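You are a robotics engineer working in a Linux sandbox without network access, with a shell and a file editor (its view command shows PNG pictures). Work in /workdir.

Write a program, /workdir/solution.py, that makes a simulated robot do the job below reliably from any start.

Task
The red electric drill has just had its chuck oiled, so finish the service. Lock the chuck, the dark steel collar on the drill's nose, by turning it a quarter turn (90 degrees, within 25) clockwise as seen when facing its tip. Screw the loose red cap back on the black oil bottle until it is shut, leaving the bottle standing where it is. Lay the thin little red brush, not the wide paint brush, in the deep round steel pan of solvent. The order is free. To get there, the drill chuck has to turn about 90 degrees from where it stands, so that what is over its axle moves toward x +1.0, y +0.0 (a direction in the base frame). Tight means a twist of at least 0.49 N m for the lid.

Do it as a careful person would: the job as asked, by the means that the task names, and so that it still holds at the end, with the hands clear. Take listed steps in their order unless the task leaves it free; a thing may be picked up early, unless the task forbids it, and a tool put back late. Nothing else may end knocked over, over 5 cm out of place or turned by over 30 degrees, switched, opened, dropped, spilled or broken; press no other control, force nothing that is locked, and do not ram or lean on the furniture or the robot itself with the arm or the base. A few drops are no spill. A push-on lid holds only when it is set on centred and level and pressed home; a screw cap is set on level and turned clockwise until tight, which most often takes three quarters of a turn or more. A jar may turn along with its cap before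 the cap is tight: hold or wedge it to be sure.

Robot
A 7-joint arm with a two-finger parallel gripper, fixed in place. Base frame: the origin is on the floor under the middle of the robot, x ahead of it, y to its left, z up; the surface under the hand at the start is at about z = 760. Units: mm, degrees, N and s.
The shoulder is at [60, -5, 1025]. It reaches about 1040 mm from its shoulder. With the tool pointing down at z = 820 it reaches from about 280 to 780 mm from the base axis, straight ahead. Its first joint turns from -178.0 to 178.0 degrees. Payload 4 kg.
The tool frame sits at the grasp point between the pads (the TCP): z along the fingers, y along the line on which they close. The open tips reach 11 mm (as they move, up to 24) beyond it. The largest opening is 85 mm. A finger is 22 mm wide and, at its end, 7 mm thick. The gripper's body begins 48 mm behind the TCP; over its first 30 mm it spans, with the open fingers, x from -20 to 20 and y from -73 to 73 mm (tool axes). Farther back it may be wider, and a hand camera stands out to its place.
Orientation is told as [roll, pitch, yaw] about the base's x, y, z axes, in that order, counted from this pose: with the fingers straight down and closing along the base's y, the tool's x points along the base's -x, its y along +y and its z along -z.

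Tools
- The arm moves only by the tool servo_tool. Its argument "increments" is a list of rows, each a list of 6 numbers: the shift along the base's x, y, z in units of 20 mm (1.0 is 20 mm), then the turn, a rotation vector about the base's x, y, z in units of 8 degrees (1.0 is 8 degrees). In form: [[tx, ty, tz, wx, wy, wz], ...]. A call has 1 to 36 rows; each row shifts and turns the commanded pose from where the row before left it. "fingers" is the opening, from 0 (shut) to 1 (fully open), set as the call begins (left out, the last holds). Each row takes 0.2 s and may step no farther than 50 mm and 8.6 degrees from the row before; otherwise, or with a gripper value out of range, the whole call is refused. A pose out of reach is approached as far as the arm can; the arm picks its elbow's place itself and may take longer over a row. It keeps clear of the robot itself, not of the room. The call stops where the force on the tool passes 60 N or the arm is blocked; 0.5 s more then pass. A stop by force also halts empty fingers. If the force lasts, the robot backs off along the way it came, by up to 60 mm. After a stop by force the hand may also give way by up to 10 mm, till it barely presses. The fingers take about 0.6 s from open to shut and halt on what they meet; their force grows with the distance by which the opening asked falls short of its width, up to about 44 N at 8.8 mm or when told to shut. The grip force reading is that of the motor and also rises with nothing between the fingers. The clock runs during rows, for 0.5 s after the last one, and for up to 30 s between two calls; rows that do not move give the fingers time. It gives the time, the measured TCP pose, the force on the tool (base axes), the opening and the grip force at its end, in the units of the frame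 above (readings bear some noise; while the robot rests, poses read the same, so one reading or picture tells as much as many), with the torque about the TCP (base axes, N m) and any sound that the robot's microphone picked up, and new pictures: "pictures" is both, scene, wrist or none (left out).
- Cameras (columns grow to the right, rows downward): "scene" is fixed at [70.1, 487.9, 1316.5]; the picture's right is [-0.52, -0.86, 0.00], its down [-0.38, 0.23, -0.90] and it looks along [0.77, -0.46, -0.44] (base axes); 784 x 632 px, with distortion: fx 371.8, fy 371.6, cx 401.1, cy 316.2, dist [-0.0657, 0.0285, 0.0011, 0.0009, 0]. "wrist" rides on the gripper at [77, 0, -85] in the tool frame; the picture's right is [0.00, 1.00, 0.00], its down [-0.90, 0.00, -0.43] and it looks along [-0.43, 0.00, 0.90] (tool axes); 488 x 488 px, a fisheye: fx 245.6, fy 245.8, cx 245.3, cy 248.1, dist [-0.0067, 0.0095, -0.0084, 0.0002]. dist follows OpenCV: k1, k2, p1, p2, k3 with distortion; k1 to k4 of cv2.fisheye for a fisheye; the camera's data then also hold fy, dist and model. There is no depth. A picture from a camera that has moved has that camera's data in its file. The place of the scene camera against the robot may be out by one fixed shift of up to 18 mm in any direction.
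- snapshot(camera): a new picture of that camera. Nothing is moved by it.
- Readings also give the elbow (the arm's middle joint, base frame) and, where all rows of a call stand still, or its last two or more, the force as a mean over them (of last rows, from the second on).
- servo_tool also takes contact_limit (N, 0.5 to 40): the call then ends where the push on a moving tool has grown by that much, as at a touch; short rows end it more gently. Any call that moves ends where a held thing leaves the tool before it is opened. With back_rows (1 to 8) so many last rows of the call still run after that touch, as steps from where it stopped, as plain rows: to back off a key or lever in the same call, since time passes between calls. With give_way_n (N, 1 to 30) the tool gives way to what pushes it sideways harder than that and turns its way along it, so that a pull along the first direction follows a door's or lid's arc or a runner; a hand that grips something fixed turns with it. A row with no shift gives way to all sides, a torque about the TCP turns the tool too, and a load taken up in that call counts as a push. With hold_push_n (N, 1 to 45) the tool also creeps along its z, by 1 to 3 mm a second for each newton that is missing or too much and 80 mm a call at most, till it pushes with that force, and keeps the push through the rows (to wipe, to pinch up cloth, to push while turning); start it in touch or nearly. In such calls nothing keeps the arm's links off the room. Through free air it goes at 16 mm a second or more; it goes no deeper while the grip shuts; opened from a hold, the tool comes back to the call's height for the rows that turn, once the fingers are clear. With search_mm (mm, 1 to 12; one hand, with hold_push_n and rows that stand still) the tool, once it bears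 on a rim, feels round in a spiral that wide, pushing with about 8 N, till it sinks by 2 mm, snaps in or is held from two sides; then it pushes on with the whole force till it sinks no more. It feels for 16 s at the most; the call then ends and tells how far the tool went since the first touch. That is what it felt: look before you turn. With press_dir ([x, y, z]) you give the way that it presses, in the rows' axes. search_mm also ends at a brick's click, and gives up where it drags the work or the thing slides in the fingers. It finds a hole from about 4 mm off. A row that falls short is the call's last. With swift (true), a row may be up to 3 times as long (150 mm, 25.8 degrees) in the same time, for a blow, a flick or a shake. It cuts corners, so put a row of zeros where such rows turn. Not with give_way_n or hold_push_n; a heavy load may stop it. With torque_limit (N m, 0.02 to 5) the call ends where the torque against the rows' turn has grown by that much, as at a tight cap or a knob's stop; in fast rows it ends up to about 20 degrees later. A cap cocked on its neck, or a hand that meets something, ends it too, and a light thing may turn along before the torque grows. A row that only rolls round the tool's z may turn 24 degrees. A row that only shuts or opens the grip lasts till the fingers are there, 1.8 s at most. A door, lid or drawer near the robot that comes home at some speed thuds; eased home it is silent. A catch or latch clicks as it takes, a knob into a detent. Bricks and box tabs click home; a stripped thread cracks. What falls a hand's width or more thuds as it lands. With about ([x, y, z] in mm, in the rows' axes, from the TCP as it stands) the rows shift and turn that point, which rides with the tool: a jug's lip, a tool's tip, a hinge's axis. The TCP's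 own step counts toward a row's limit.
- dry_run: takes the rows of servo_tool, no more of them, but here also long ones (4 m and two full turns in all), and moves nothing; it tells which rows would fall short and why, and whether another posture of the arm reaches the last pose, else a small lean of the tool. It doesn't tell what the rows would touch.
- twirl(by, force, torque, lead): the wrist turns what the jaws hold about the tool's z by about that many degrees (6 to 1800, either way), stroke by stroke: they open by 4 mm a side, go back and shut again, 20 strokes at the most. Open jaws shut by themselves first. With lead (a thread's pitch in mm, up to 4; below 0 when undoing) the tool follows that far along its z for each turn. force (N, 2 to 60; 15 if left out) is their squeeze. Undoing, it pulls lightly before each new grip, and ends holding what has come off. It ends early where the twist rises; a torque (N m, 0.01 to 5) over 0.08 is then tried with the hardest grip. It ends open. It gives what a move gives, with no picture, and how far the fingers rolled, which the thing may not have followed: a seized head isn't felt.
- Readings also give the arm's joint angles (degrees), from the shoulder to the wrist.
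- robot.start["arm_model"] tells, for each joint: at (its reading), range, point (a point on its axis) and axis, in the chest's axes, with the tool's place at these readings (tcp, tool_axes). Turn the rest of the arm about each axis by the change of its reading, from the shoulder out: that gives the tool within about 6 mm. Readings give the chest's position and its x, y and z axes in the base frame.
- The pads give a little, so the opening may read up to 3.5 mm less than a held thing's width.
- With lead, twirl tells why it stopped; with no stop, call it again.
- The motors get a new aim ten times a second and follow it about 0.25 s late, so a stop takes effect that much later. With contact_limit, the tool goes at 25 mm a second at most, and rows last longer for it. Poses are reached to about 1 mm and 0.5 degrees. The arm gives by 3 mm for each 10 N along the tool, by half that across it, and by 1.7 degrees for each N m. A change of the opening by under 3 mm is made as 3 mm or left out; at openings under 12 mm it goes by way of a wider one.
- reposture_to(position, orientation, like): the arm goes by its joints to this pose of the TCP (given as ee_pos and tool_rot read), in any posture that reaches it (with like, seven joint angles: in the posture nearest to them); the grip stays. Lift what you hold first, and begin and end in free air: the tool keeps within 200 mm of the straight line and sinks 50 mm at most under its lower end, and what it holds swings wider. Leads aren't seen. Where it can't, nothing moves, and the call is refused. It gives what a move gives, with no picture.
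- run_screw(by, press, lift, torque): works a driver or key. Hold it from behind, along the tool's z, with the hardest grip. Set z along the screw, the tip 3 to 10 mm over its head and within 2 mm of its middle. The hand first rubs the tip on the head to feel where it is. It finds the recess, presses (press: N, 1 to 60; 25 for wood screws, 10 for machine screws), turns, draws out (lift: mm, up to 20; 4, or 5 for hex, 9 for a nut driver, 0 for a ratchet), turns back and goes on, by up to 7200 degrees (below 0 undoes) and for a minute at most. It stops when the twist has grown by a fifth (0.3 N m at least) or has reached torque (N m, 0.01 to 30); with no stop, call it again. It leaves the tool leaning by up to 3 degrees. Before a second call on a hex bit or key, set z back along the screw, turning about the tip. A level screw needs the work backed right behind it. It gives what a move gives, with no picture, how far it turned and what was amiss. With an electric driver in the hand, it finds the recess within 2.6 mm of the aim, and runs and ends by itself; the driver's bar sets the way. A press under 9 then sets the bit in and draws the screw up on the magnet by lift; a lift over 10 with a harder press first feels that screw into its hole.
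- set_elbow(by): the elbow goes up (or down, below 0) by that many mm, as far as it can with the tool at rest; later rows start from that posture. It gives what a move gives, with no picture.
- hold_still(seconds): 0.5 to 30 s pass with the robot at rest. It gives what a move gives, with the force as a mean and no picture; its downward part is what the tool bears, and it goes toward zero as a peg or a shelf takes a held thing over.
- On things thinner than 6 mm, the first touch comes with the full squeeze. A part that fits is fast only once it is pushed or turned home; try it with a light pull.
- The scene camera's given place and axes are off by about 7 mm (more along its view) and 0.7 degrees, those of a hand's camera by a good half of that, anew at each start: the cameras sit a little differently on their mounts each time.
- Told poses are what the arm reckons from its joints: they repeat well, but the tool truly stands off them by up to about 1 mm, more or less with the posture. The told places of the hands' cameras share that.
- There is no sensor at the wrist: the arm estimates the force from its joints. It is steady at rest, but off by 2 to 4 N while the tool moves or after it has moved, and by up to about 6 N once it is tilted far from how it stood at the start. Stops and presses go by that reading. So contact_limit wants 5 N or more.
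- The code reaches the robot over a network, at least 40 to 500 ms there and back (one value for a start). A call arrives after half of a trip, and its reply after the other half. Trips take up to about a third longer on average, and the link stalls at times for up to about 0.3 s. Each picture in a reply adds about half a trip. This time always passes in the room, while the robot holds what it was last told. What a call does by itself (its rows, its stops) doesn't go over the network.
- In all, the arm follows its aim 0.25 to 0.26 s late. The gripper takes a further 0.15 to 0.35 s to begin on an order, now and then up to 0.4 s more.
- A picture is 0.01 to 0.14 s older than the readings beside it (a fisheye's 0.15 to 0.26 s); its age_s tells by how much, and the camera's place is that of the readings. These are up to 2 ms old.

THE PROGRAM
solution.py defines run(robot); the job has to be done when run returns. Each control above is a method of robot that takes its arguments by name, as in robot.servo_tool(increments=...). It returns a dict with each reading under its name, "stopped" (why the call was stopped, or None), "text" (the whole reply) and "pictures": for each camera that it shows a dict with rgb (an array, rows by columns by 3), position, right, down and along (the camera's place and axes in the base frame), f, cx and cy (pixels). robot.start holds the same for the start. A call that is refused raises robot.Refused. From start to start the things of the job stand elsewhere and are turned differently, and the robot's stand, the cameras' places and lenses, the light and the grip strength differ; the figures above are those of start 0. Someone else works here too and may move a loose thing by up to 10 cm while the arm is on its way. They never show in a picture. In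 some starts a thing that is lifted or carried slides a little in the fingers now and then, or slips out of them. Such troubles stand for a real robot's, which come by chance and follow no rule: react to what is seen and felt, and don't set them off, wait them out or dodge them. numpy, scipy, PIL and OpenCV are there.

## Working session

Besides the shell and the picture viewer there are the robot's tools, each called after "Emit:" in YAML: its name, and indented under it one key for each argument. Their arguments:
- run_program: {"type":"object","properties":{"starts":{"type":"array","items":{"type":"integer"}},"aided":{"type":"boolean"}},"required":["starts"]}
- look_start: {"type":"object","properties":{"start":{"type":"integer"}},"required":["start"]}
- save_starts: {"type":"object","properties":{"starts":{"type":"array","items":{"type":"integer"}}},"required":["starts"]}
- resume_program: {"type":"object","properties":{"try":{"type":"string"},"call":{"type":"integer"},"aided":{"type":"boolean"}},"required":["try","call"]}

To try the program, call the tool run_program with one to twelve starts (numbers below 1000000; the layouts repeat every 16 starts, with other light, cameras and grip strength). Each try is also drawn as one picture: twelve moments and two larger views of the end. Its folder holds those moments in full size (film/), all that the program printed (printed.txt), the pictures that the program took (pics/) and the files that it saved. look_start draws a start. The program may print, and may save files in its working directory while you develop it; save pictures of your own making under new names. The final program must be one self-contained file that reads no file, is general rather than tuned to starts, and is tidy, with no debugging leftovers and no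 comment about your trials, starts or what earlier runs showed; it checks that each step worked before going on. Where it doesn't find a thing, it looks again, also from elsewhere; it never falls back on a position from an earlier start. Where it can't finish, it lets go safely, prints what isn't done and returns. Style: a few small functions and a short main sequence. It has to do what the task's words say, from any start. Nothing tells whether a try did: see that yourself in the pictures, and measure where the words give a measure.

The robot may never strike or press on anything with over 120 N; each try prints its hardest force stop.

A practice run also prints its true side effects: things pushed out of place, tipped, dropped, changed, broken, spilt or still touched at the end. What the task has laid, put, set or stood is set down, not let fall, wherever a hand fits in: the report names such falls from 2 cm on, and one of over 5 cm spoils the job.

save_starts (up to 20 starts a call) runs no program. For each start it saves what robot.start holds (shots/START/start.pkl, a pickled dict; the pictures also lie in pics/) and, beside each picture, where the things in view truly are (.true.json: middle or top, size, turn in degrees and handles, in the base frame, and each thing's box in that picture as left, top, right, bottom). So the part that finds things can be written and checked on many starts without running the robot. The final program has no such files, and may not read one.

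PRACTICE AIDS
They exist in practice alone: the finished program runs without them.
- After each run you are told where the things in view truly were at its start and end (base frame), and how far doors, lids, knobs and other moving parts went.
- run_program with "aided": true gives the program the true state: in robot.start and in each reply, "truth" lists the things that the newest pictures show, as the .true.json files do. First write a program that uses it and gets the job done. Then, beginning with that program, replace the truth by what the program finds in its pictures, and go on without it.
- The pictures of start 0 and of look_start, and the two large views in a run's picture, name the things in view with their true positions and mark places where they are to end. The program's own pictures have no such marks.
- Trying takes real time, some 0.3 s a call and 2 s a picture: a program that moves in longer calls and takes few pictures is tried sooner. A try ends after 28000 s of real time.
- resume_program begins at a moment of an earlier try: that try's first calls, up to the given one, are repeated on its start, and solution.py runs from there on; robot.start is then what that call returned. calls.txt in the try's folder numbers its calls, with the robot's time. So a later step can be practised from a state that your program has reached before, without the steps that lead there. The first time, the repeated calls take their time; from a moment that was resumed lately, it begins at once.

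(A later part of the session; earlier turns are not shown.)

View /workdir/pics/m_scene0.png

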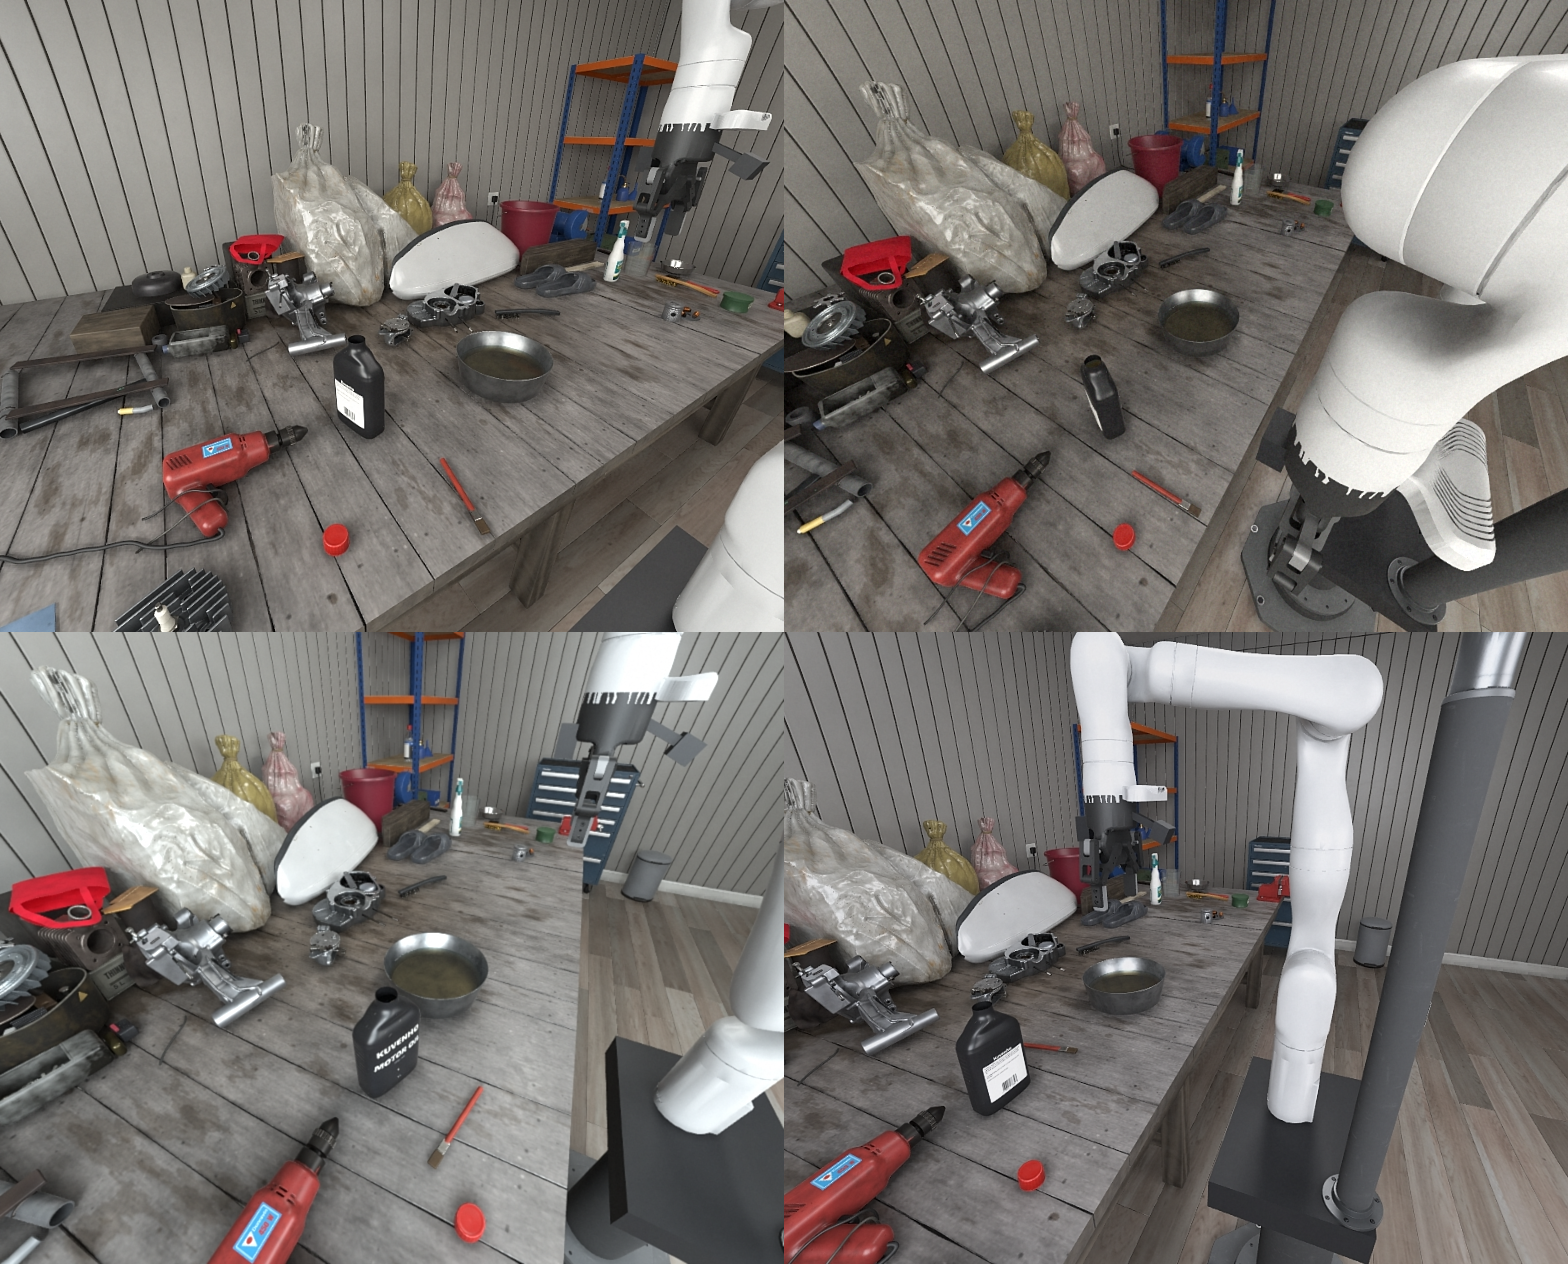

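View /workdir/pics/m_scene1.png

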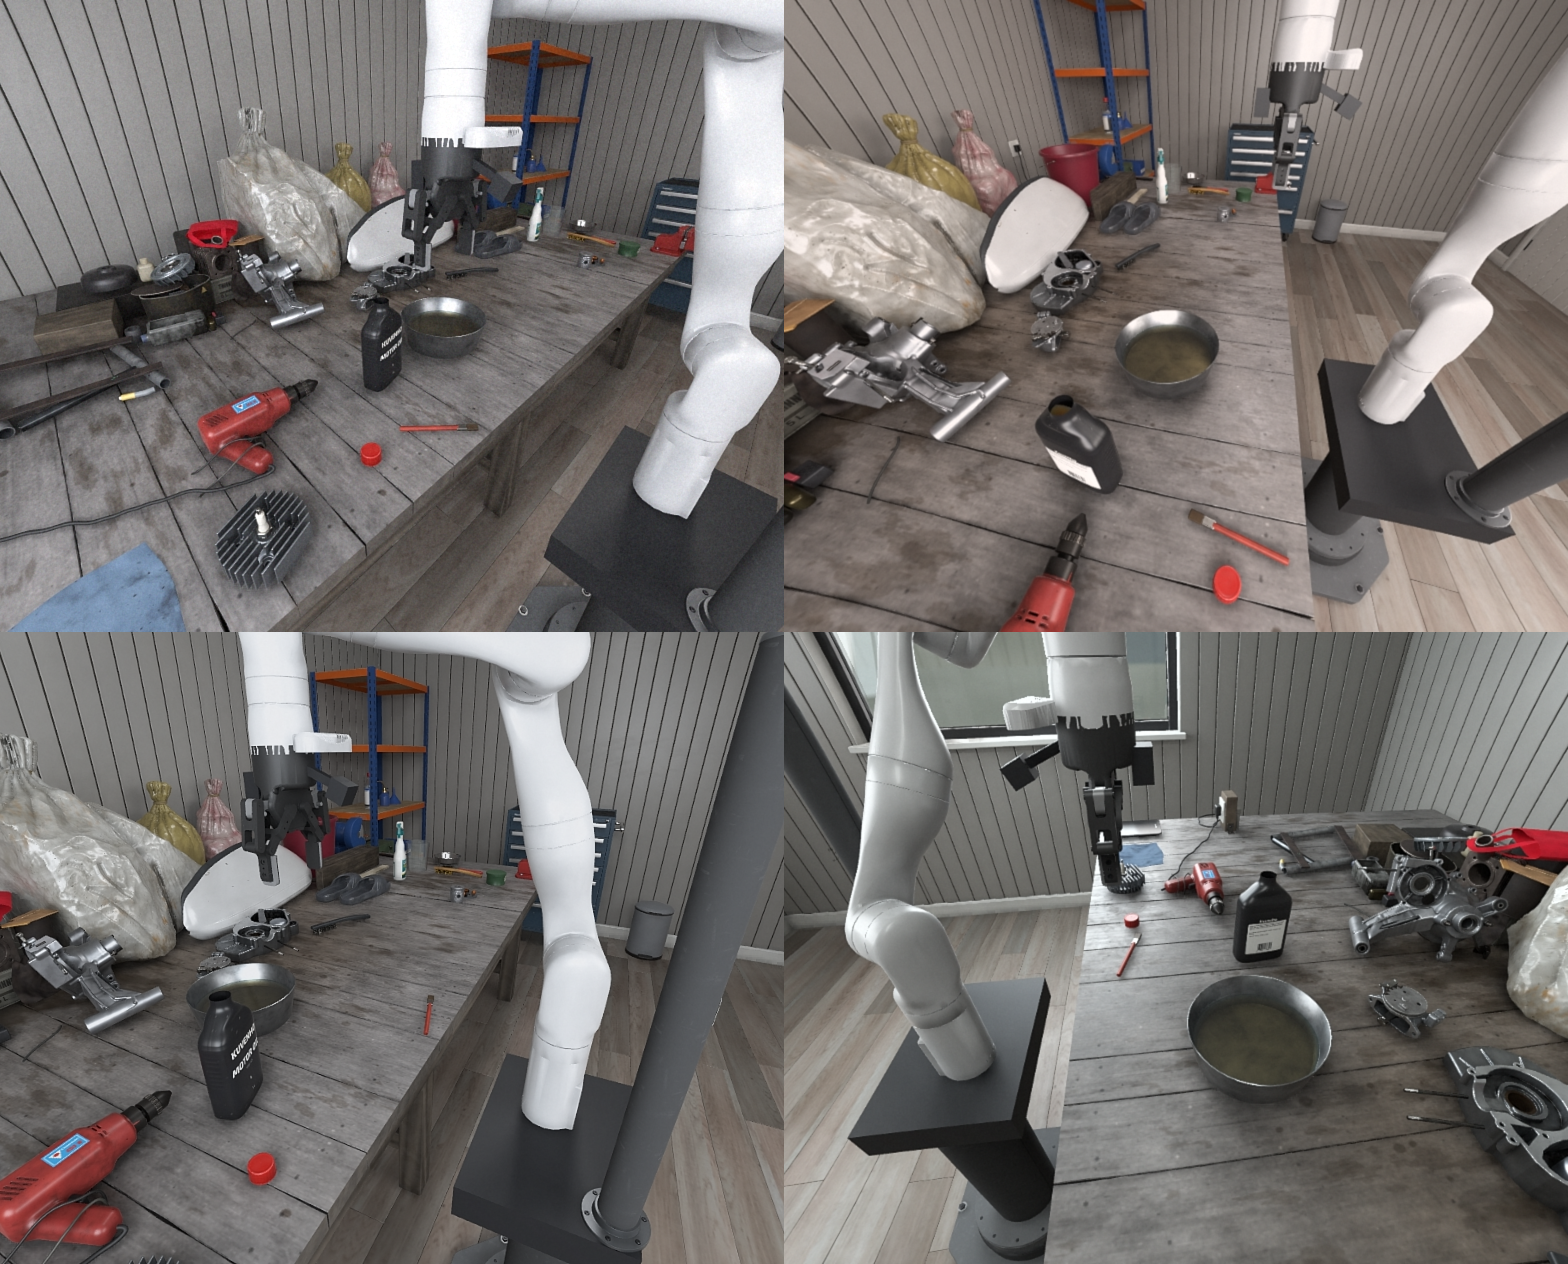

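View /workdir/pics/m_scene2.png

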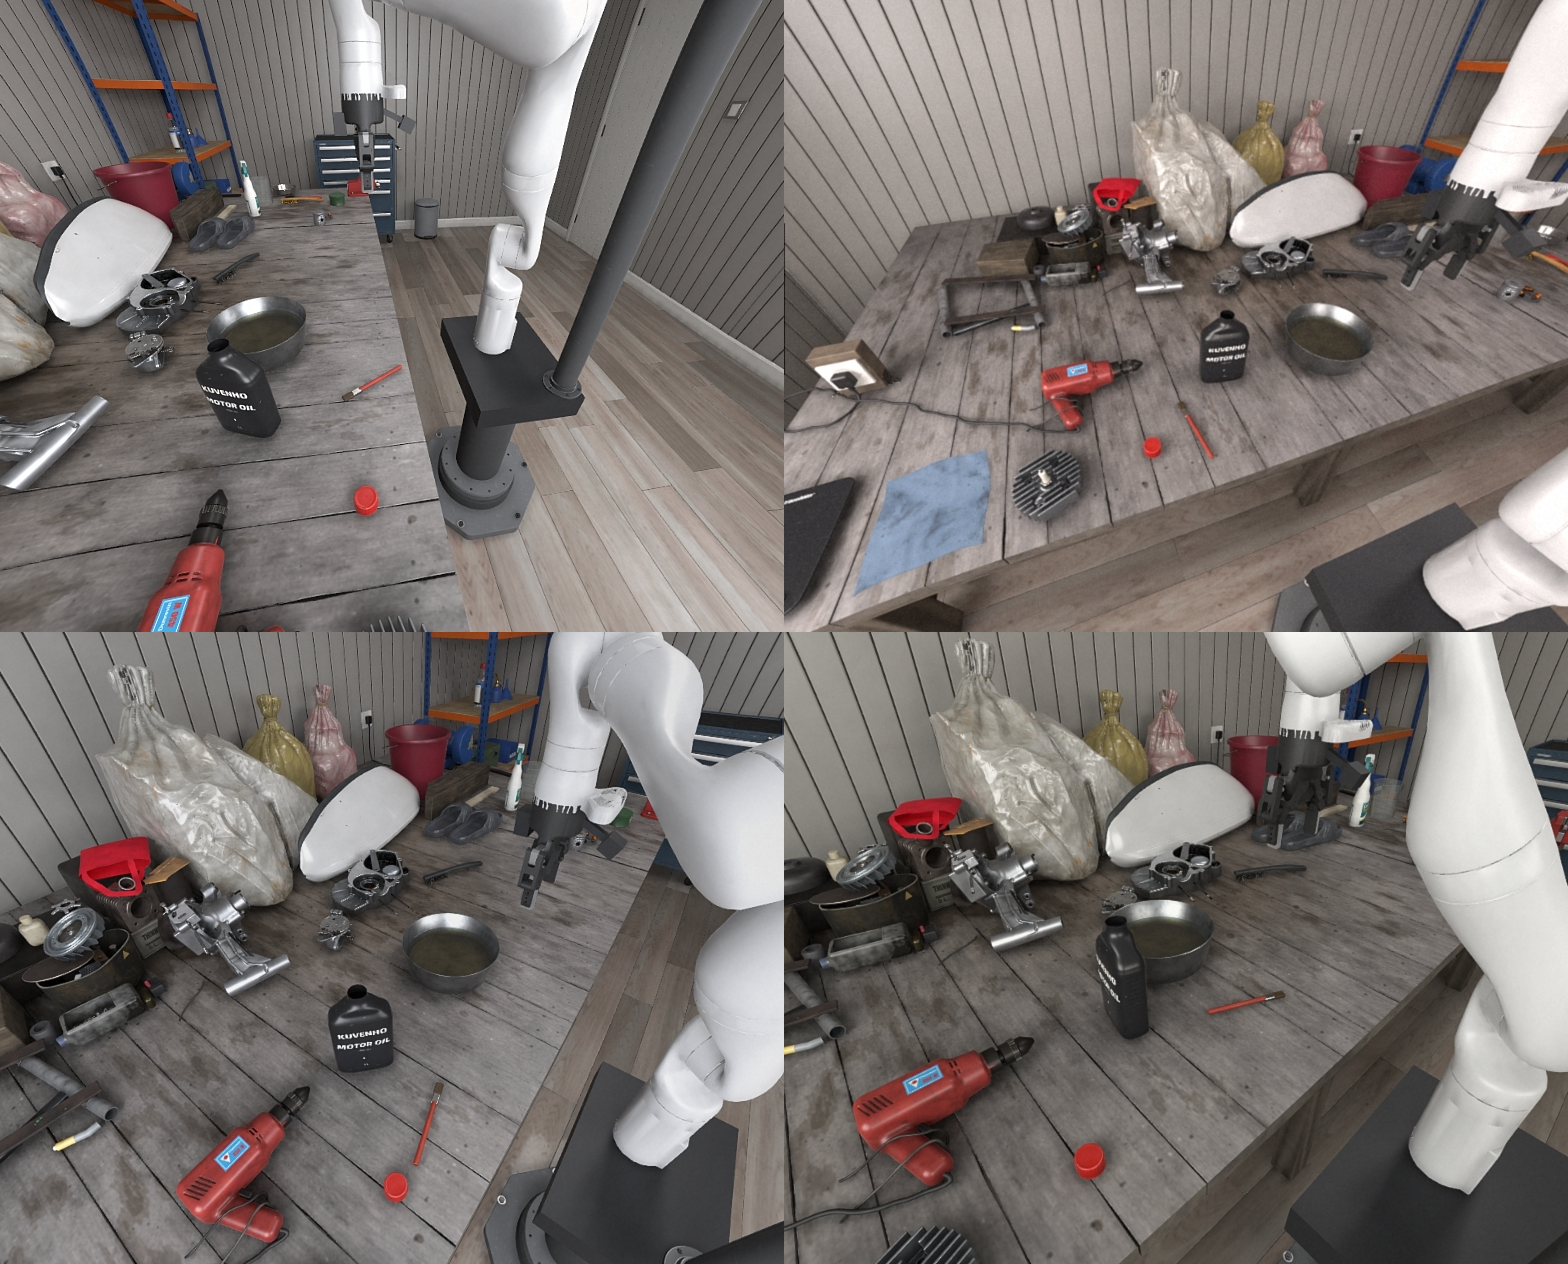

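View /workdir/pics/m_scene3.png

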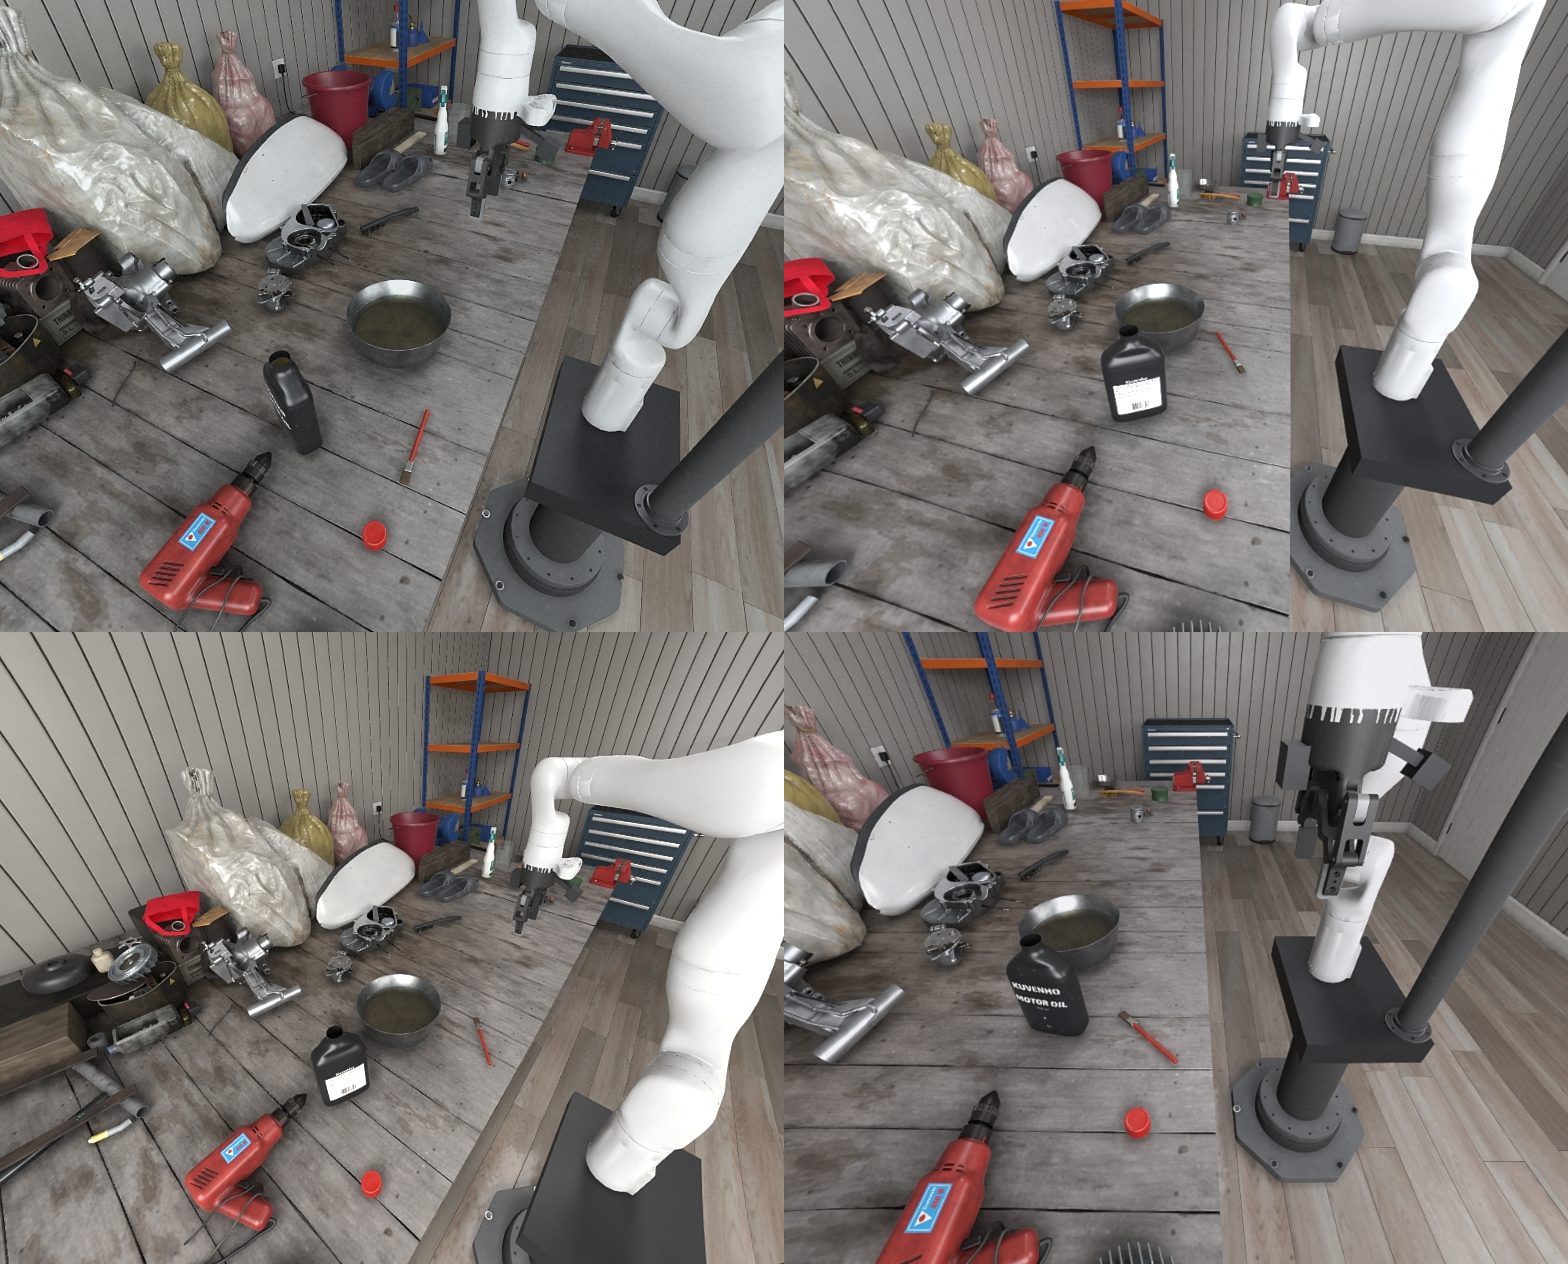

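View /workdir/pics/m_wrist.png

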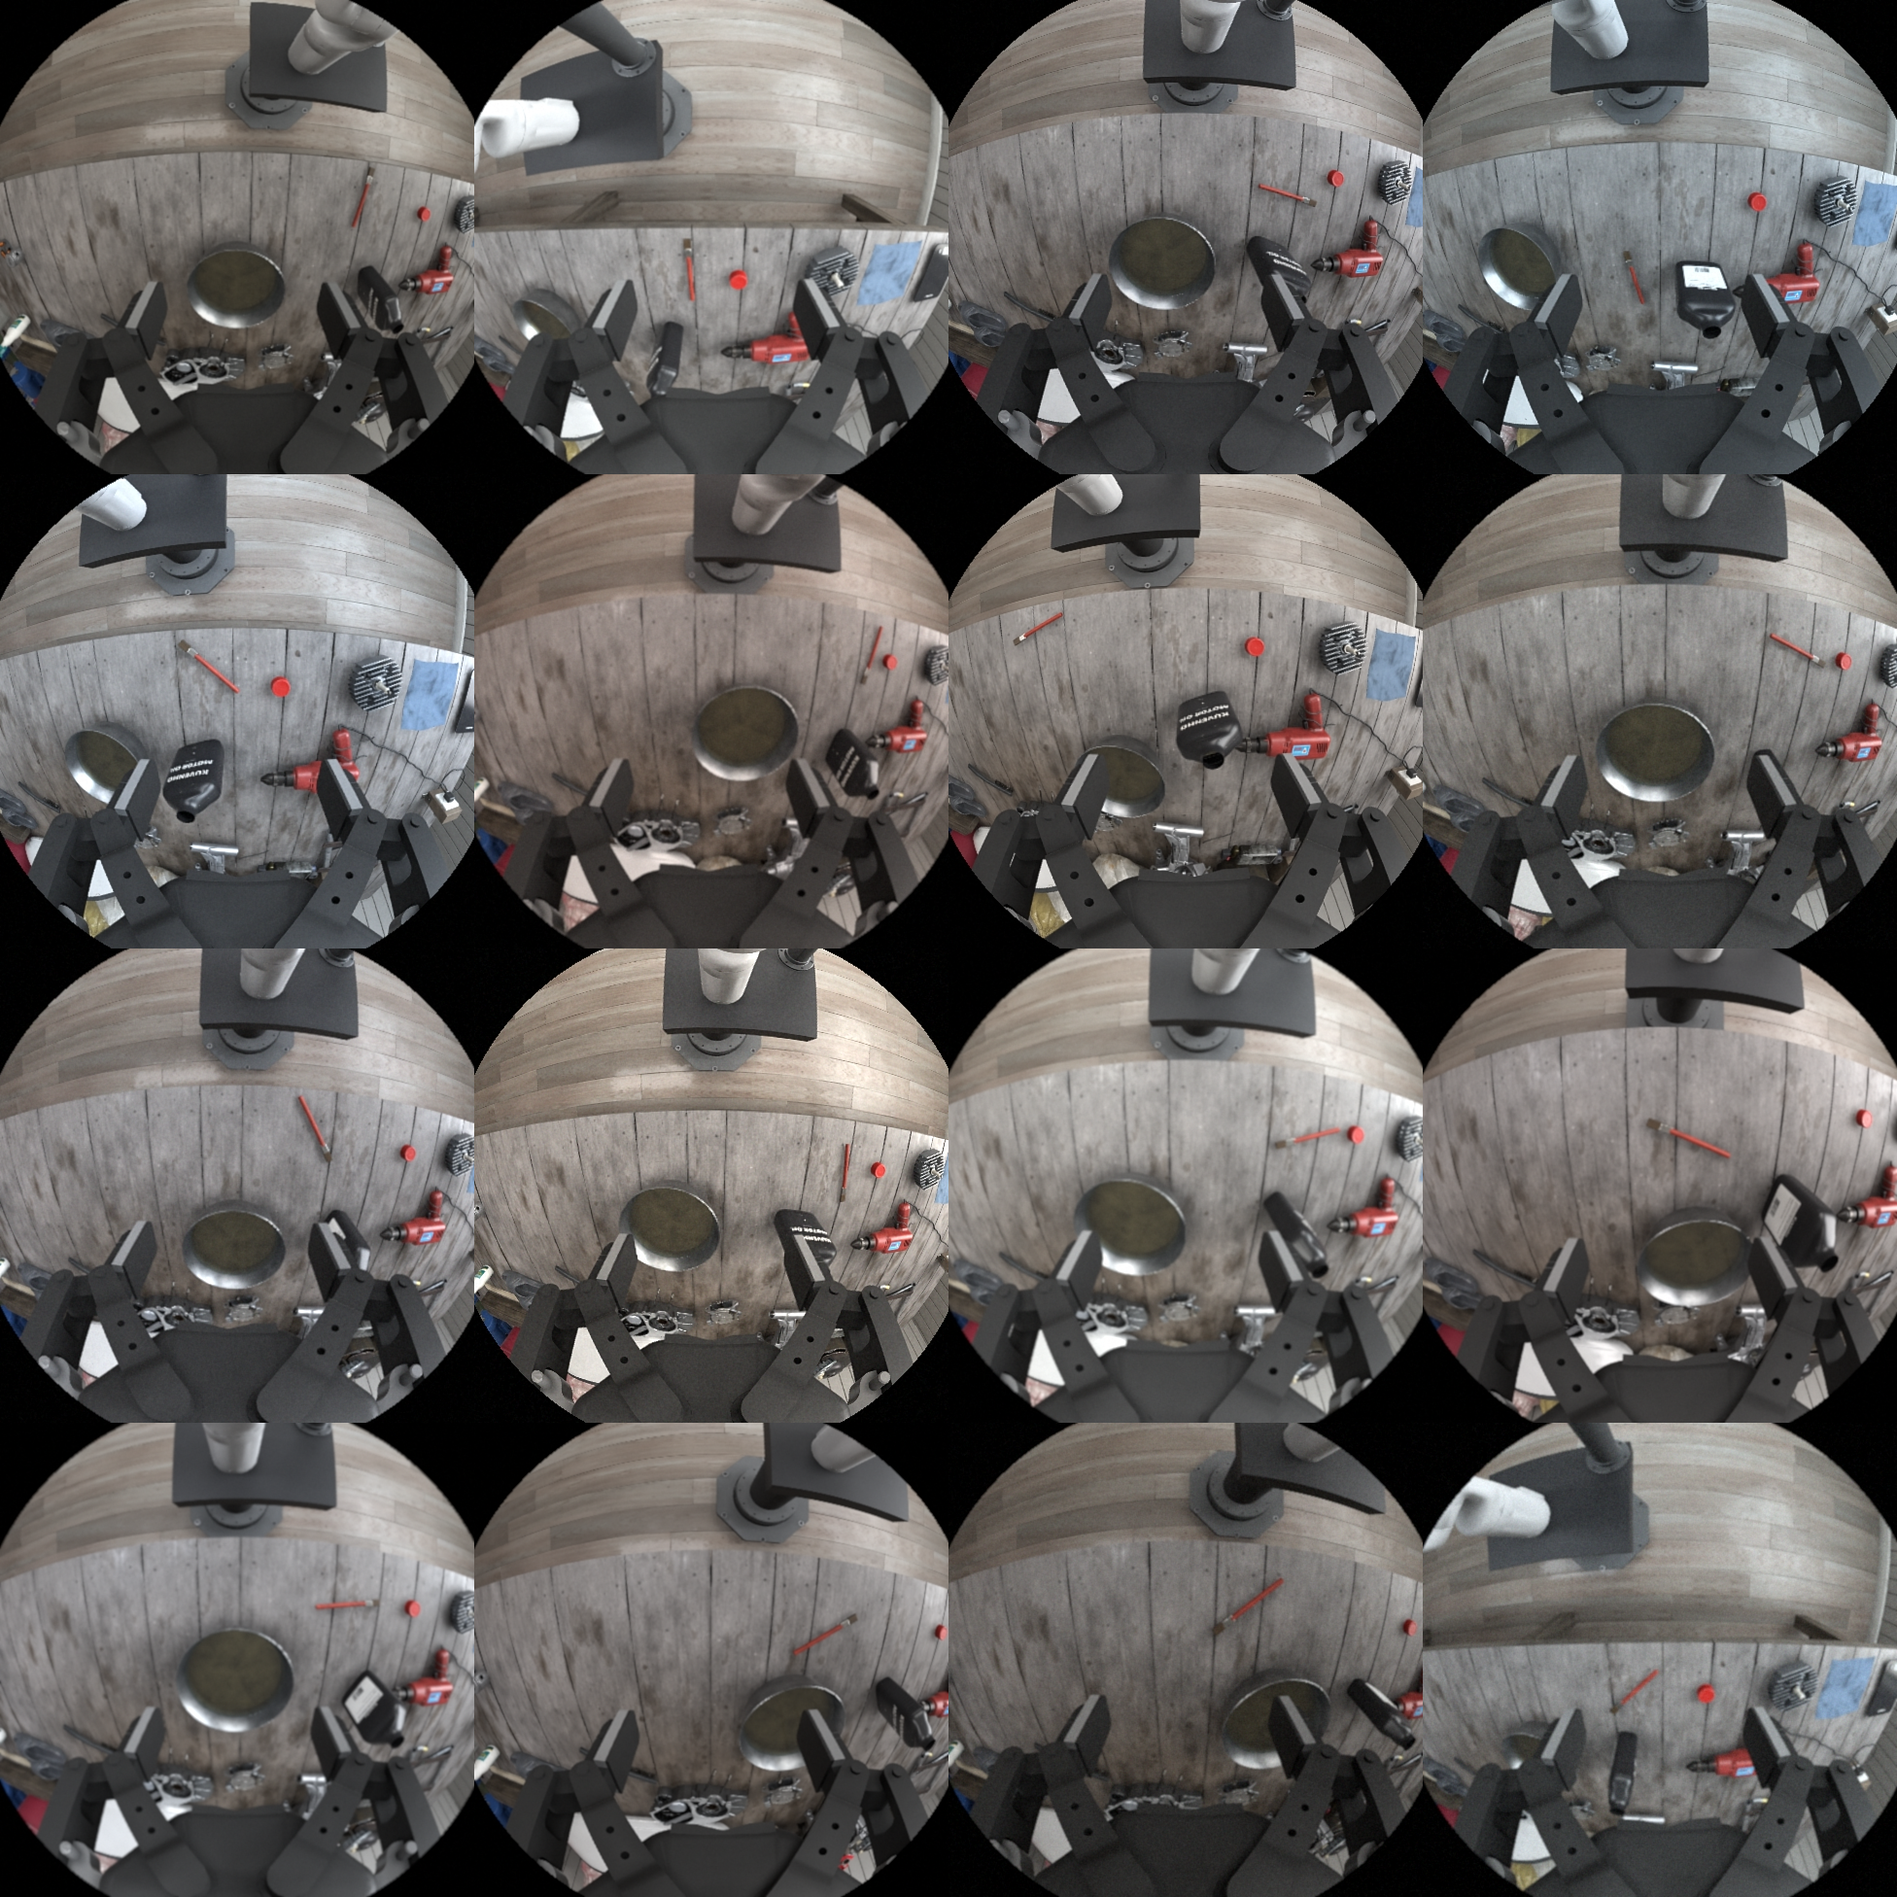

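```bash
mkdir -p /workdir/dev; cd /workdir; cat > dev/base.py <<'EOF'
import pickle
import numpy as np
import cv2
from scipy.spatial.transform import Rotation as Rot

R0 = np.diag([-1.0, 1.0, -1.0])

def rot_of(rpy):
    return Rot.from_euler("xyz", rpy, degrees=True).as_matrix() @ R0

class Arm:
    def __init__(self, robot):
        self.robot = robot
        self.log = []
        self.take(robot.start, "start")
    def take(self, r, tag=""):
        self.r = r
        self.p = np.array(r["ee_pos"], float)
        self.R = rot_of(r["tool_rot"])
        self.log.append((tag, r))
        print(tag, "t", r["time_s"], "p", r["ee_pos"], "r", r["tool_rot"], "F", r["contact_force"], "T", r["torque"], "w", r["width"], r["gripper_force"], "q", r.get("joint angles"), "stop", r["stopped"])
        return r
    def rows(self, p, R, step=45.0, turn=8.0):
        d = np.asarray(p, float) - self.p
        w = Rot.from_matrix(R @ self.R.T).as_rotvec(degrees=True)
        n = int(max(1, np.ceil(np.linalg.norm(d) / step), np.ceil(np.linalg.norm(w) / turn)))
        return [list(np.r_[d / 20, w / 8] / n)] * n
    def go(self, p, R=None, step=45.0, turn=8.0, tag="go", **kw):
        rows = self.rows(p, self.R if R is None else R, step, turn)
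        while len(rows) > 36:
            self.take(self.robot.servo_tool(increments=rows[:36], **{k: v for k, v in kw.items() if k != "pictures"}), tag)
            rows = rows[36:]
        return self.take(self.robot.servo_tool(increments=rows, **kw), tag)
    def still(self, n=1, tag="still", **kw):
        return self.take(self.robot.servo_tool(increments=[[0] * 6] * n, **kw), tag)
    def save(self):
        pickle.dump(self.log, open("log.pkl", "wb"))

def down(yaw):
    return rot_of([0, 0, yaw])
EOF
cat > dev/e1.py <<'EOF'
def run(robot):
    a = Arm(robot)
    print(robot.start.get("truth"))
    try:
        r = robot.reposture_to(position=[450, 150, 1150], orientation=[0, 0, -90], like=[20, 20, 0, 70, 0, 90, 70])
        a.take(r, "rep"); print(r["text"])
        T = {}
        def look(p, yaw, tag):
            r = a.go(p, down(yaw), pictures="wrist", tag=tag)
            for t in r.get("truth", []): T[t["name"]] = t
        look([450, 150, 1150], -90, "s0")
        print(a.r["text"]); print(a.r.keys()); print(a.r["truth"])
        look([450, 150, 1150], -180, "s1")
        look([500, 300, 1150], -180, "s2")
        look([500, 0, 1150], -180, "s3")
        look([500, 0, 1100], -90, "s4")
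        b = np.array(T["motor oil bottle"]["centre"])
        look([b[0], b[1], 1060], -90, "b0")
        look([b[0], b[1], 1020], -90, "b1")
        look([b[0], b[1], 1020], -180, "b2")
        look([b[0], b[1], 1020], -270, "b3")
        look([b[0], b[1], 1060], -180, "b4")
        c = np.array(T["drill chuck"]["centre"])
        look([c[0], c[1] + 10, 1060], -90, "c0")
        look([c[0], c[1] + 10, 900], -90, "c1")
        look([c[0], c[1] + 10, 850], -90, "c2")
        a.still(4, fingers=0.6, pictures="both")
        look([c[0], c[1] + 10, 1060], -90, "c3")
        a.still(4, fingers=1)
        print(T)
        c = np.array(T["lid"]["centre"]) if "lid" in T else np.array([420, 380, 771])
        look([c[0], c[1], 1060], -90, "l0")
        look([c[0], c[1], 850], -90, "l1")
        a.still(5, fingers=0, pictures="both")
    finally:
        a.save()
EOF
cat dev/base.py dev/e1.py > solution.py
```

```text
(no output)
```

Emit:
run_program:
  starts: [1]
  aided: true

```text
start 1: the program ran to its end; ended at 54 s after 20 calls; force stops 0; side effects: none; picture: runs/002_start1/film.png
truly, at the start (base frame, mm): drill chuck middle [650.0, 381.0, 793.0], turned to -0.0 degrees (shut 0.0, open 360.0); motor oil bottle middle [615.0, 203.0, 871.0], turned -27.0 degrees; small grease brush middle [403.0, 273.0, 765.0], turned -178.0 degrees; parts wash pan middle [587.0, -175.0, 798.0], turned -27.0 degrees; lid middle [420.0, 380.0, 771.0], turned -90.0 degrees
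truly, at the end (base frame, mm): drill chuck middle [650.0, 381.0, 793.0], turned to -0.0 degrees (shut 0.0, open 360.0); motor oil bottle middle [615.0, 203.0, 871.0], turned -27.0 degrees; small grease brush middle [403.0, 273.0, 765.0], turned -178.0 degrees; parts wash pan middle [587.0, -175.0, 798.0], turned -27.0 degrees; lid middle [420.0, 380.0, 771.0], turned -90.0 degrees; cylinder head middle [400.0, 600.0, 782.0], turned -70.0 degrees; dark grey wire offcut middle [561.0, 574.0, 781.0]; drill trigger middle [604.0, 534.0, 777.0], slid to -0.0 (shut 0.0, open 6.0); black wire offcut middle [594.0, 567.0, 785.0]; electric drill middle [602.0, 503.0, 793.0], turned -90.0 degrees
truly, parts that move: drill chuck turns from 0 (shut) to 360 (open) degrees: -0 at the start, -0 to -0 on the way, -0 at the end; drill trigger slides from 0 (shut) to 6 (open) mm: -0 at the start, -0 to -0 on the way, -0 at the end; roller lever turns from 0 (shut) to 18 (open) degrees: 0.1 at the start, 0.1 to 0.1 on the way, 0.1 at the end; selector wheel turns from -36 (shut) to 36 (open) degrees: 0 at the start, 0 to 0 on the way, 0 at the end; lever roller turns from 0 (shut) to 360 (open) degrees: 0.1 at the start, 0.1 to 0.1 on the way, 0.1 at the end
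'electric drill', 'centre': [602.0, 503.0, 793.0], 'size': [193.0, 167.0, 67.0], 'yaw': -90.0, 'tilt': 0, 'foot_top_z': [760.0, 827.0]}, 'drill trigger': {'name': 'drill trigger', 'centre': [604.0, 534.0, 777.0], 'moves': 'slides', 'axis': [-0.34, 0.94, 0.0], 'now': -0.0, 'shut_open': [0.0, 6.0]}, 'roller lever': {'name': 'roller lever', 'centre': [931.0, 17.0, 814.0], 'moves': 'turns', 'axis': [0.0, 0.0, -1.0], 'pivot': [938.0, 20.0, 810.0], 'now': 0.1, 'shut_open': [0.0, 18.0]}, 'black wire offcut': {'name': 'black wire offcut', 'centre': [594.0, 567.0, 785.0], 'corners': [[615.0, 643.0, 762.0], [615.0, 643.0, 762.0], [579.0, 514.0, 773.0], [580.0, 513.0, 777.0]], 'top_z': 806.0}, 'selector wheel': {'name': 'selector wheel', 'centre': [928.0, -30.0, 807.0], 'handles': [[931.0, -28.0, 810.0]], 'moves': 'turns', 'axis': [0.0, 0.0, 1.0], 'pivot': [931.0, -28.0, 810.0], 'now': 0.0, 'shut_open': [-36.0, 36.0]}, 'dark grey wire offcut': {'name': 'dark grey wire offcut', 'centre': [561.0, 574.0, 781.0], 'corners': [[559.0, 517.0, 762.0], [554.0, 649.0, 764.0], [554.0, 649.0, 764.0], [559.0, 517.0, 762.0]], 'top_z': 799.0}, 'lever roller': {'name': 'lever roller', 'centre': [917.0, 10.0, 811.0], 'moves': 'turns', 'axis': [0.0, 0.0, 1.0], 'pivot': [917.0, 10.0, 810.0], 'now': 0.1, 'shut_open': [0.0, 360.0]}, 'spark plug': {'name': 'spark plug', 'centre': [400.0, 600.0, 810.0], 'size': [24.0, 20.0, 74.0], 'yaw': -70.0, 'tilt': 0, 'foot_top_z': [773.0, 847.0]}, 'cylinder head': {'name': 'cylinder head', 'centre': [400.0, 600.0, 782.0], 'size': [128.0, 128.0, 44.0], 'yaw': -70.0, 'tilt': 0, 'foot_top_z': [760.0, 804.0]}, 'spark plug boot': {'name': 'spark plug boot', 'centre': [933.0, 659.0, 766.0], 'size': [64.0, 31.0, 12.0], 'yaw': -90.0, 'tilt': 0, 'foot_top_z': [760.0, 772.0]},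 'gear cable offcut': {'name': 'gear cable offcut', 'centre': [1061.0, 346.0, 762.0], 'corners': [[1093.0, 293.0, 762.0], [1029.0, 399.0, 762.0], [1029.0, 399.0, 762.0], [1093.0, 293.0, 762.0]], 'top_z': 762.0}}
l0 t 48.1 p [420.5, 380.8, 1059.2] r [-0.1, 0.1, -90.0] F [0.4, 1.6, -0.2] T [-0.2, -0.08, 0.08] w 85.1 0.0 q [49.7, 29.9, 6.2, 63.9, -3.2, 86.3, 45.9] stop None
l1 t 50.8 p [419.7, 379.4, 851.5] r [0.0, 0.1, -90.0] F [-0.8, -1.3, 1.1] T [0.3, -0.2, -0.05] w 85.1 0.1 q [49.5, 39.8, 5.3, 86.7, -4.3, 53.6, 47.1] stop None
still t 53.6 p [419.3, 380.1, 851.2] r [0.0, 0.0, -90.0] F [0.2, -1.2, 0.4] T [0.21, -0.01, -0.07] w 0.0 31.7 q [49.6, 39.9, 5.3, 86.7, -4.2, 53.6, 47.0] stop None
```

```bash
cd /workdir; ls runs/002_start1 runs/002_start1/pics; cut -c1-260 runs/002_start1/printed.txt | head -60; cat runs/002_start1/calls.txt | cut -c1-200 | head -8
```

```text
runs/002_start1:
calls.txt
film
film.png
log.pkl
pics
printed.txt
solution.py

runs/002_start1/pics:
000_scene.json
000_scene.png
000_wrist.json
000_wrist.png
002_wrist.json
002_wrist.png
003_wrist.json
003_wrist.png
005_wrist.json
005_wrist.png
006_wrist.json
006_wrist.png
007_wrist.json
007_wrist.png
009_wrist.json
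009_wrist.png
010_wrist.json
010_wrist.png
012_wrist.json
012_wrist.png
013_wrist.json
013_wrist.png
015_wrist.json
015_wrist.png
016_wrist.json
016_wrist.png
018_wrist.json
018_wrist.png
019_wrist.json
019_wrist.png
020_scene.json
020_scene.png
020_wrist.json
020_wrist.png
021_wrist.json
021_wrist.png
024_wrist.json
024_wrist.png
025_wrist.json
025_wrist.png
027_scene.json
027_scene.png
027_wrist.json
027_wrist.png
start t 0.0 p [191.6, 324.3, 1121.0] r [0.1, 0.1, 0.0] F [0.0, 0.0, 0.0] T [0.0, 0.0, 0.0] w 85.1 0.1 q [67.5, 4.9, 0.0, 87.6, -0.1, 87.5, 112.4] stop None
[{'name': 'drill chuck', 'centre': [650.0, 381.0, 793.0], 'moves': 'turns', 'axis': [0.0, -1.0, 0.0], 'pivot': [650.0, 427.0, 793.0], 'now': -0.0, 'shut_open': [0.0, 360.0]}, {'name': 'motor oil bottle', 'centre': [615.0, 203.0, 871.0], 'size': [117.0, 58.0, 2
rep t 3.1 p [450.4, 150.3, 1149.9] r [0.0, -0.1, -90.0] F [0.5, -1.2, 1.2] T [0.17, 0.02, 0.22] w 85.1 0.1 q [20.5, 14.5, -0.6, 70.6, 0.2, 95.0, 68.9] stop None
time_s: 3.1
ee_pos: [450.4, 150.3, 1149.9]
tool_rot: [0.0, -0.1, -90.0]
contact_force: [0.5, -1.2, 1.2]
torque: [0.17, 0.02, 0.22]
width: 85.1
gripper_force: 0.1
joint angles: [20.5, 14.5, -0.6, 70.6, 0.2, 95.0, 68.9]
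elbow: [159.9, 32.1, 1431.9]
chest position: [0.1, -0.0, 1024.6]
chest axes: [[1.0, -0.0001, 0.0], [0.0001, 1.0, 0.0], [0.0, 0.0, 1.0]]
s0 t 4.2 p [450.2, 150.1, 1150.3] r [0.0, -0.1, -90.0] F [0.1, -0.4, 0.9] T [-0.03, 0.02, 0.15] w 85.1 0.2 q [20.5, 14.5, -0.6, 70.5, 0.2, 95.0, 68.9] stop None
time_s: 4.2
ee_pos: [450.2, 150.1, 1150.3]
tool_rot: [0.0, -0.1, -90.0]
contact_force: [0.1, -0.4, 0.9]
torque: [-0.03, 0.02, 0.15]
width: 85.1
gripper_force: 0.2
joint angles: [20.5, 14.5, -0.6, 70.5, 0.2, 95.0, 68.9]
elbow: [159.9, 32.1, 1431.9]
joints allow a turn about the tool's z of: [290.0, -110.0]
chest position: [0.1, -0.0, 1024.6]
chest axes: [[1.0, 0.0, 0.0], [0.0, 1.0, 0.0], [0.0, 0.0, 1.0]]
dict_keys(['stopped', 'text', 'time_s', 'ee_pos', 'tool_rot', 'contact_force', 'torque', 'width', 'gripper_force', 'joint angles', 'elbow', "joints allow a turn about the tool's z of", 'chest position', 'chest axes', 'truth', 'pictures'])
[{'name': 'drill chuck', 'centre': [650.0, 381.0, 793.0], 'moves': 'turns', 'axis': [0.0, -1.0, 0.0], 'pivot': [650.0, 427.0, 793.0], 'now': -0.0, 'shut_open': [0.0, 360.0]}, {'name': 'motor oil bottle', 'centre': [615.0, 203.0, 871.0], 'size': [117.0, 58.0, 2
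s1 t 7.6 p [449.6, 149.6, 1150.1] r [0.0, 0.1, 179.9] F [0.8, -1.2, -1.1] T [0.26, 0.1, 0.05] w 85.1 0.1 q [28.8, 14.1, 11.2, 71.1, -2.7, 94.9, -18.4] stop None
s2 t 9.6 p [500.1, 301.0, 1149.5] r [0.1, 0.0, -179.9] F [0.8, 0.2, -0.3] T [0.02, 0.14, -0.02] w 85.1 0.0 q [37.6, 33.0, 8.4, 42.1, -4.6, 105.2, -31.7] stop None
s3 t 12.0 p [500.3, -2.2, 1151.3] r [-0.2, 0.1, -179.9] F [0.1, -0.6, 0.1] T [0.18, 0.01, -0.13] w 85.1 0.1 q [8.0, 17.5, 13.1, 66.5, -4.1, 96.3, 4.1] stop None
s4 t 15.3 p [499.8, 1.6, 1099.3] r [0.0, -0.1, -89.9] F [0.2, -1.4, -0.9] T [0.14, -0.02, 0.05] w 85.1 0.1 q [-0.3, 17.4, -0.6, 75.8, 0.2, 86.8, 89.8] stop None
b0 t 18.5 p [615.4, 202.5, 1060.6] r [0.3, 0.2, -90.2] F [-0.2, 1.6, -1.0] T [-0.31, -0.09, 0.07] w 85.1 0.1 q [18.7, 41.2, -3.3, 43.6, 2.1, 94.9, 68.9] stop None
b1 t 20.4 p [615.4, 203.7, 1020.2] r [-0.2, -0.1, -90.1] F [1.6, 1.4, 0.0] T [-0.18, 0.08, 0.09] w 85.1 0.0 q [18.6, 41.6, -3.6, 50.4, 2.4, 88.4, 68.5] stop None
b2 t 23.8 p [615.4, 202.5, 1019.2] r [0.0, 0.0, -179.8] F [1.1, -0.9, -0.1] T [0.07, 0.06, -0.01] w 85.1 0.1 q [26.5, 41.4, 15.9, 51.5, -10.4, 88.3, -13.9] stop None
b3 t 27.2 p [614.7, 202.7, 1021.1] r [0.1, 0.0, 89.7] F [2.0, -0.6, 0.4] T [0.18, 0.27, -0.1] w 85.1 0.1 q [34.1, 43.1, 35.1, 51.9, -23.2, 90.7, -97.5] stop None
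b4 t 30.8 p [615.1, 202.1, 1059.7] r [0.1, 0.1, 179.9] F [-1.0, -0.9, 0.1] T [0.2, -0.3, 0.05] w 85.1 0.1 q [25.8, 41.3, 15.8, 44.2, -10.3, 95.4, -14.8] stop None
c0 t 33.3 p [633.7, 304.5, 1059.5] r [-0.1, 0.1, -131.2] F [0.4, 0.5, 2.4] T [-0.01, -0.11, 0.06] w 85.1 0.0 q [28.0, 60.7, 8.4, 2.9, -8.2, 116.4, 21.2] stop None
c1 t 35.5 p [649.9, 391.0, 900.1] r [0.0, -0.1, -89.7] F [1.0, -1.3, 0.0] T [0.18, 0.03, 0.0] w 85.1 0.0 q [34.2, 70.2, 7.5, 11.9, -7.1, 98.0, 57.7] stop None
c2 t 36.9 p [649.7, 391.1, 849.3] r [0.0, 0.0, -89.9] F [0.8, 1.6, 0.3] T [-0.17, 0.01, 0.13] w 85.1 0.0 q [34.7, 69.2, 7.2, 23.5, -6.7, 87.5, 58.2] stop None
still t 39.5 p [649.6, 390.9, 849.1] r [0.0, 0.0, -89.9] F [1.0, 1.3, 0.6] T [-0.26, -0.01, 0.14] w 51.1 0.1 q [34.7, 69.1, 7.2, 23.6, -6.7, 87.4, 58.2] stop None
c3 t 42.2 p [649.4, 389.8, 924.7] r [0.3, 0.2, -90.4] F [1.4, 0.2, 0.5] T [-0.08, -0.05, 0.07] w 51.1 0.1 q [33.4, 72.9, 7.1, 1.1, -7.0, 105.7, 56.3] stop None
still t 44.6 p [649.3, 389.8, 924.5] r [0.3, 0.2, -90.4] F [1.4, 0.3, 0.4] T [-0.1, -0.04, 0.05] w 85.1 0.0 q [33.5, 72.9, 7.1, 1.1, -7.0, 105.7, 56.3] stop None
{'drill chuck': {'name': 'drill chuck', 'centre': [650.0, 381.0, 793.0], 'moves': 'turns', 'axis': [0.0, -1.0, 0.0], 'pivot': [650.0, 427.0, 793.0], 'now': -0.0, 'shut_open': [0.0, 360.0]}, 'motor oil bottle': {'name': 'motor oil bottle', 'centre': [615.0, 203
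l0 t 48.1 p [420.5, 380.8, 1059.2] r [-0.1, 0.1, -90.0] F [0.4, 1.6, -0.2] T [-0.2, -0.08, 0.08] w 85.1 0.0 q [49.7, 29.9, 6.2, 63.9, -3.2, 86.3, 45.9] stop None
l1 t 50.8 p [419.7, 379.4, 851.5] r [0.0, 0.1, -90.0] F [-0.8, -1.3, 1.1] T [0.3, -0.2, -0.05] w 85.1 0.1 q [49.5, 39.8, 5.3, 86.7, -4.3, 53.6, 47.1] stop None
still t 53.6 p [419.3, 380.1, 851.2] r [0.0, 0.0, -90.0] F [0.2, -1.2, 0.4] T [0.21, -0.01, -0.07] w 0.0 31.7 q [49.6, 39.9, 5.3, 86.7, -4.2, 53.6, 47.0] stop None
1 3.1 s reposture_to
2 4.2 s servo_tool
3 7.6 s servo_tool
4 9.6 s servo_tool
5 12.0 s servo_tool
6 15.3 s servo_tool
7 18.5 s servo_tool
8 20.4 s servo_tool
```

```bash
cd /workdir; cat > dev/mont.py <<'EOF'
import sys,cv2,numpy as np
def mont(ims,cols,out,scale=1):
    h=max(i.shape[0] for i in ims);w=max(i.shape[1] for i in ims)
    ims=[cv2.copyMakeBorder(i,0,h-i.shape[0],0,w-i.shape[1],0) for i in ims]
    while len(ims)%cols: ims.append(np.zeros_like(ims[0]))
    m=np.vstack([np.hstack(ims[i:i+cols]) for i in range(0,len(ims),cols)])
    if scale!=1: m=cv2.resize(m,None,fx=scale,fy=scale,interpolation=cv2.INTER_CUBIC if scale>1 else cv2.INTER_AREA)
    cv2.imwrite(out,m)
if __name__=='__main__':
    mont([cv2.imread(f) for f in sys.argv[4:]],int(sys.argv[2]),sys.argv[1],float(sys.argv[3]))
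EOF
cd runs/002_start1/pics; python3 ../../../dev/mont.py /workdir/pics/a.png 3 1 003_wrist.png 009_wrist.png 010_wrist.png 012_wrist.png 018_wrist.png 019_wrist.png 020_wrist.png 025_wrist.png 027_wrist.png
```

```text
(no output)
```

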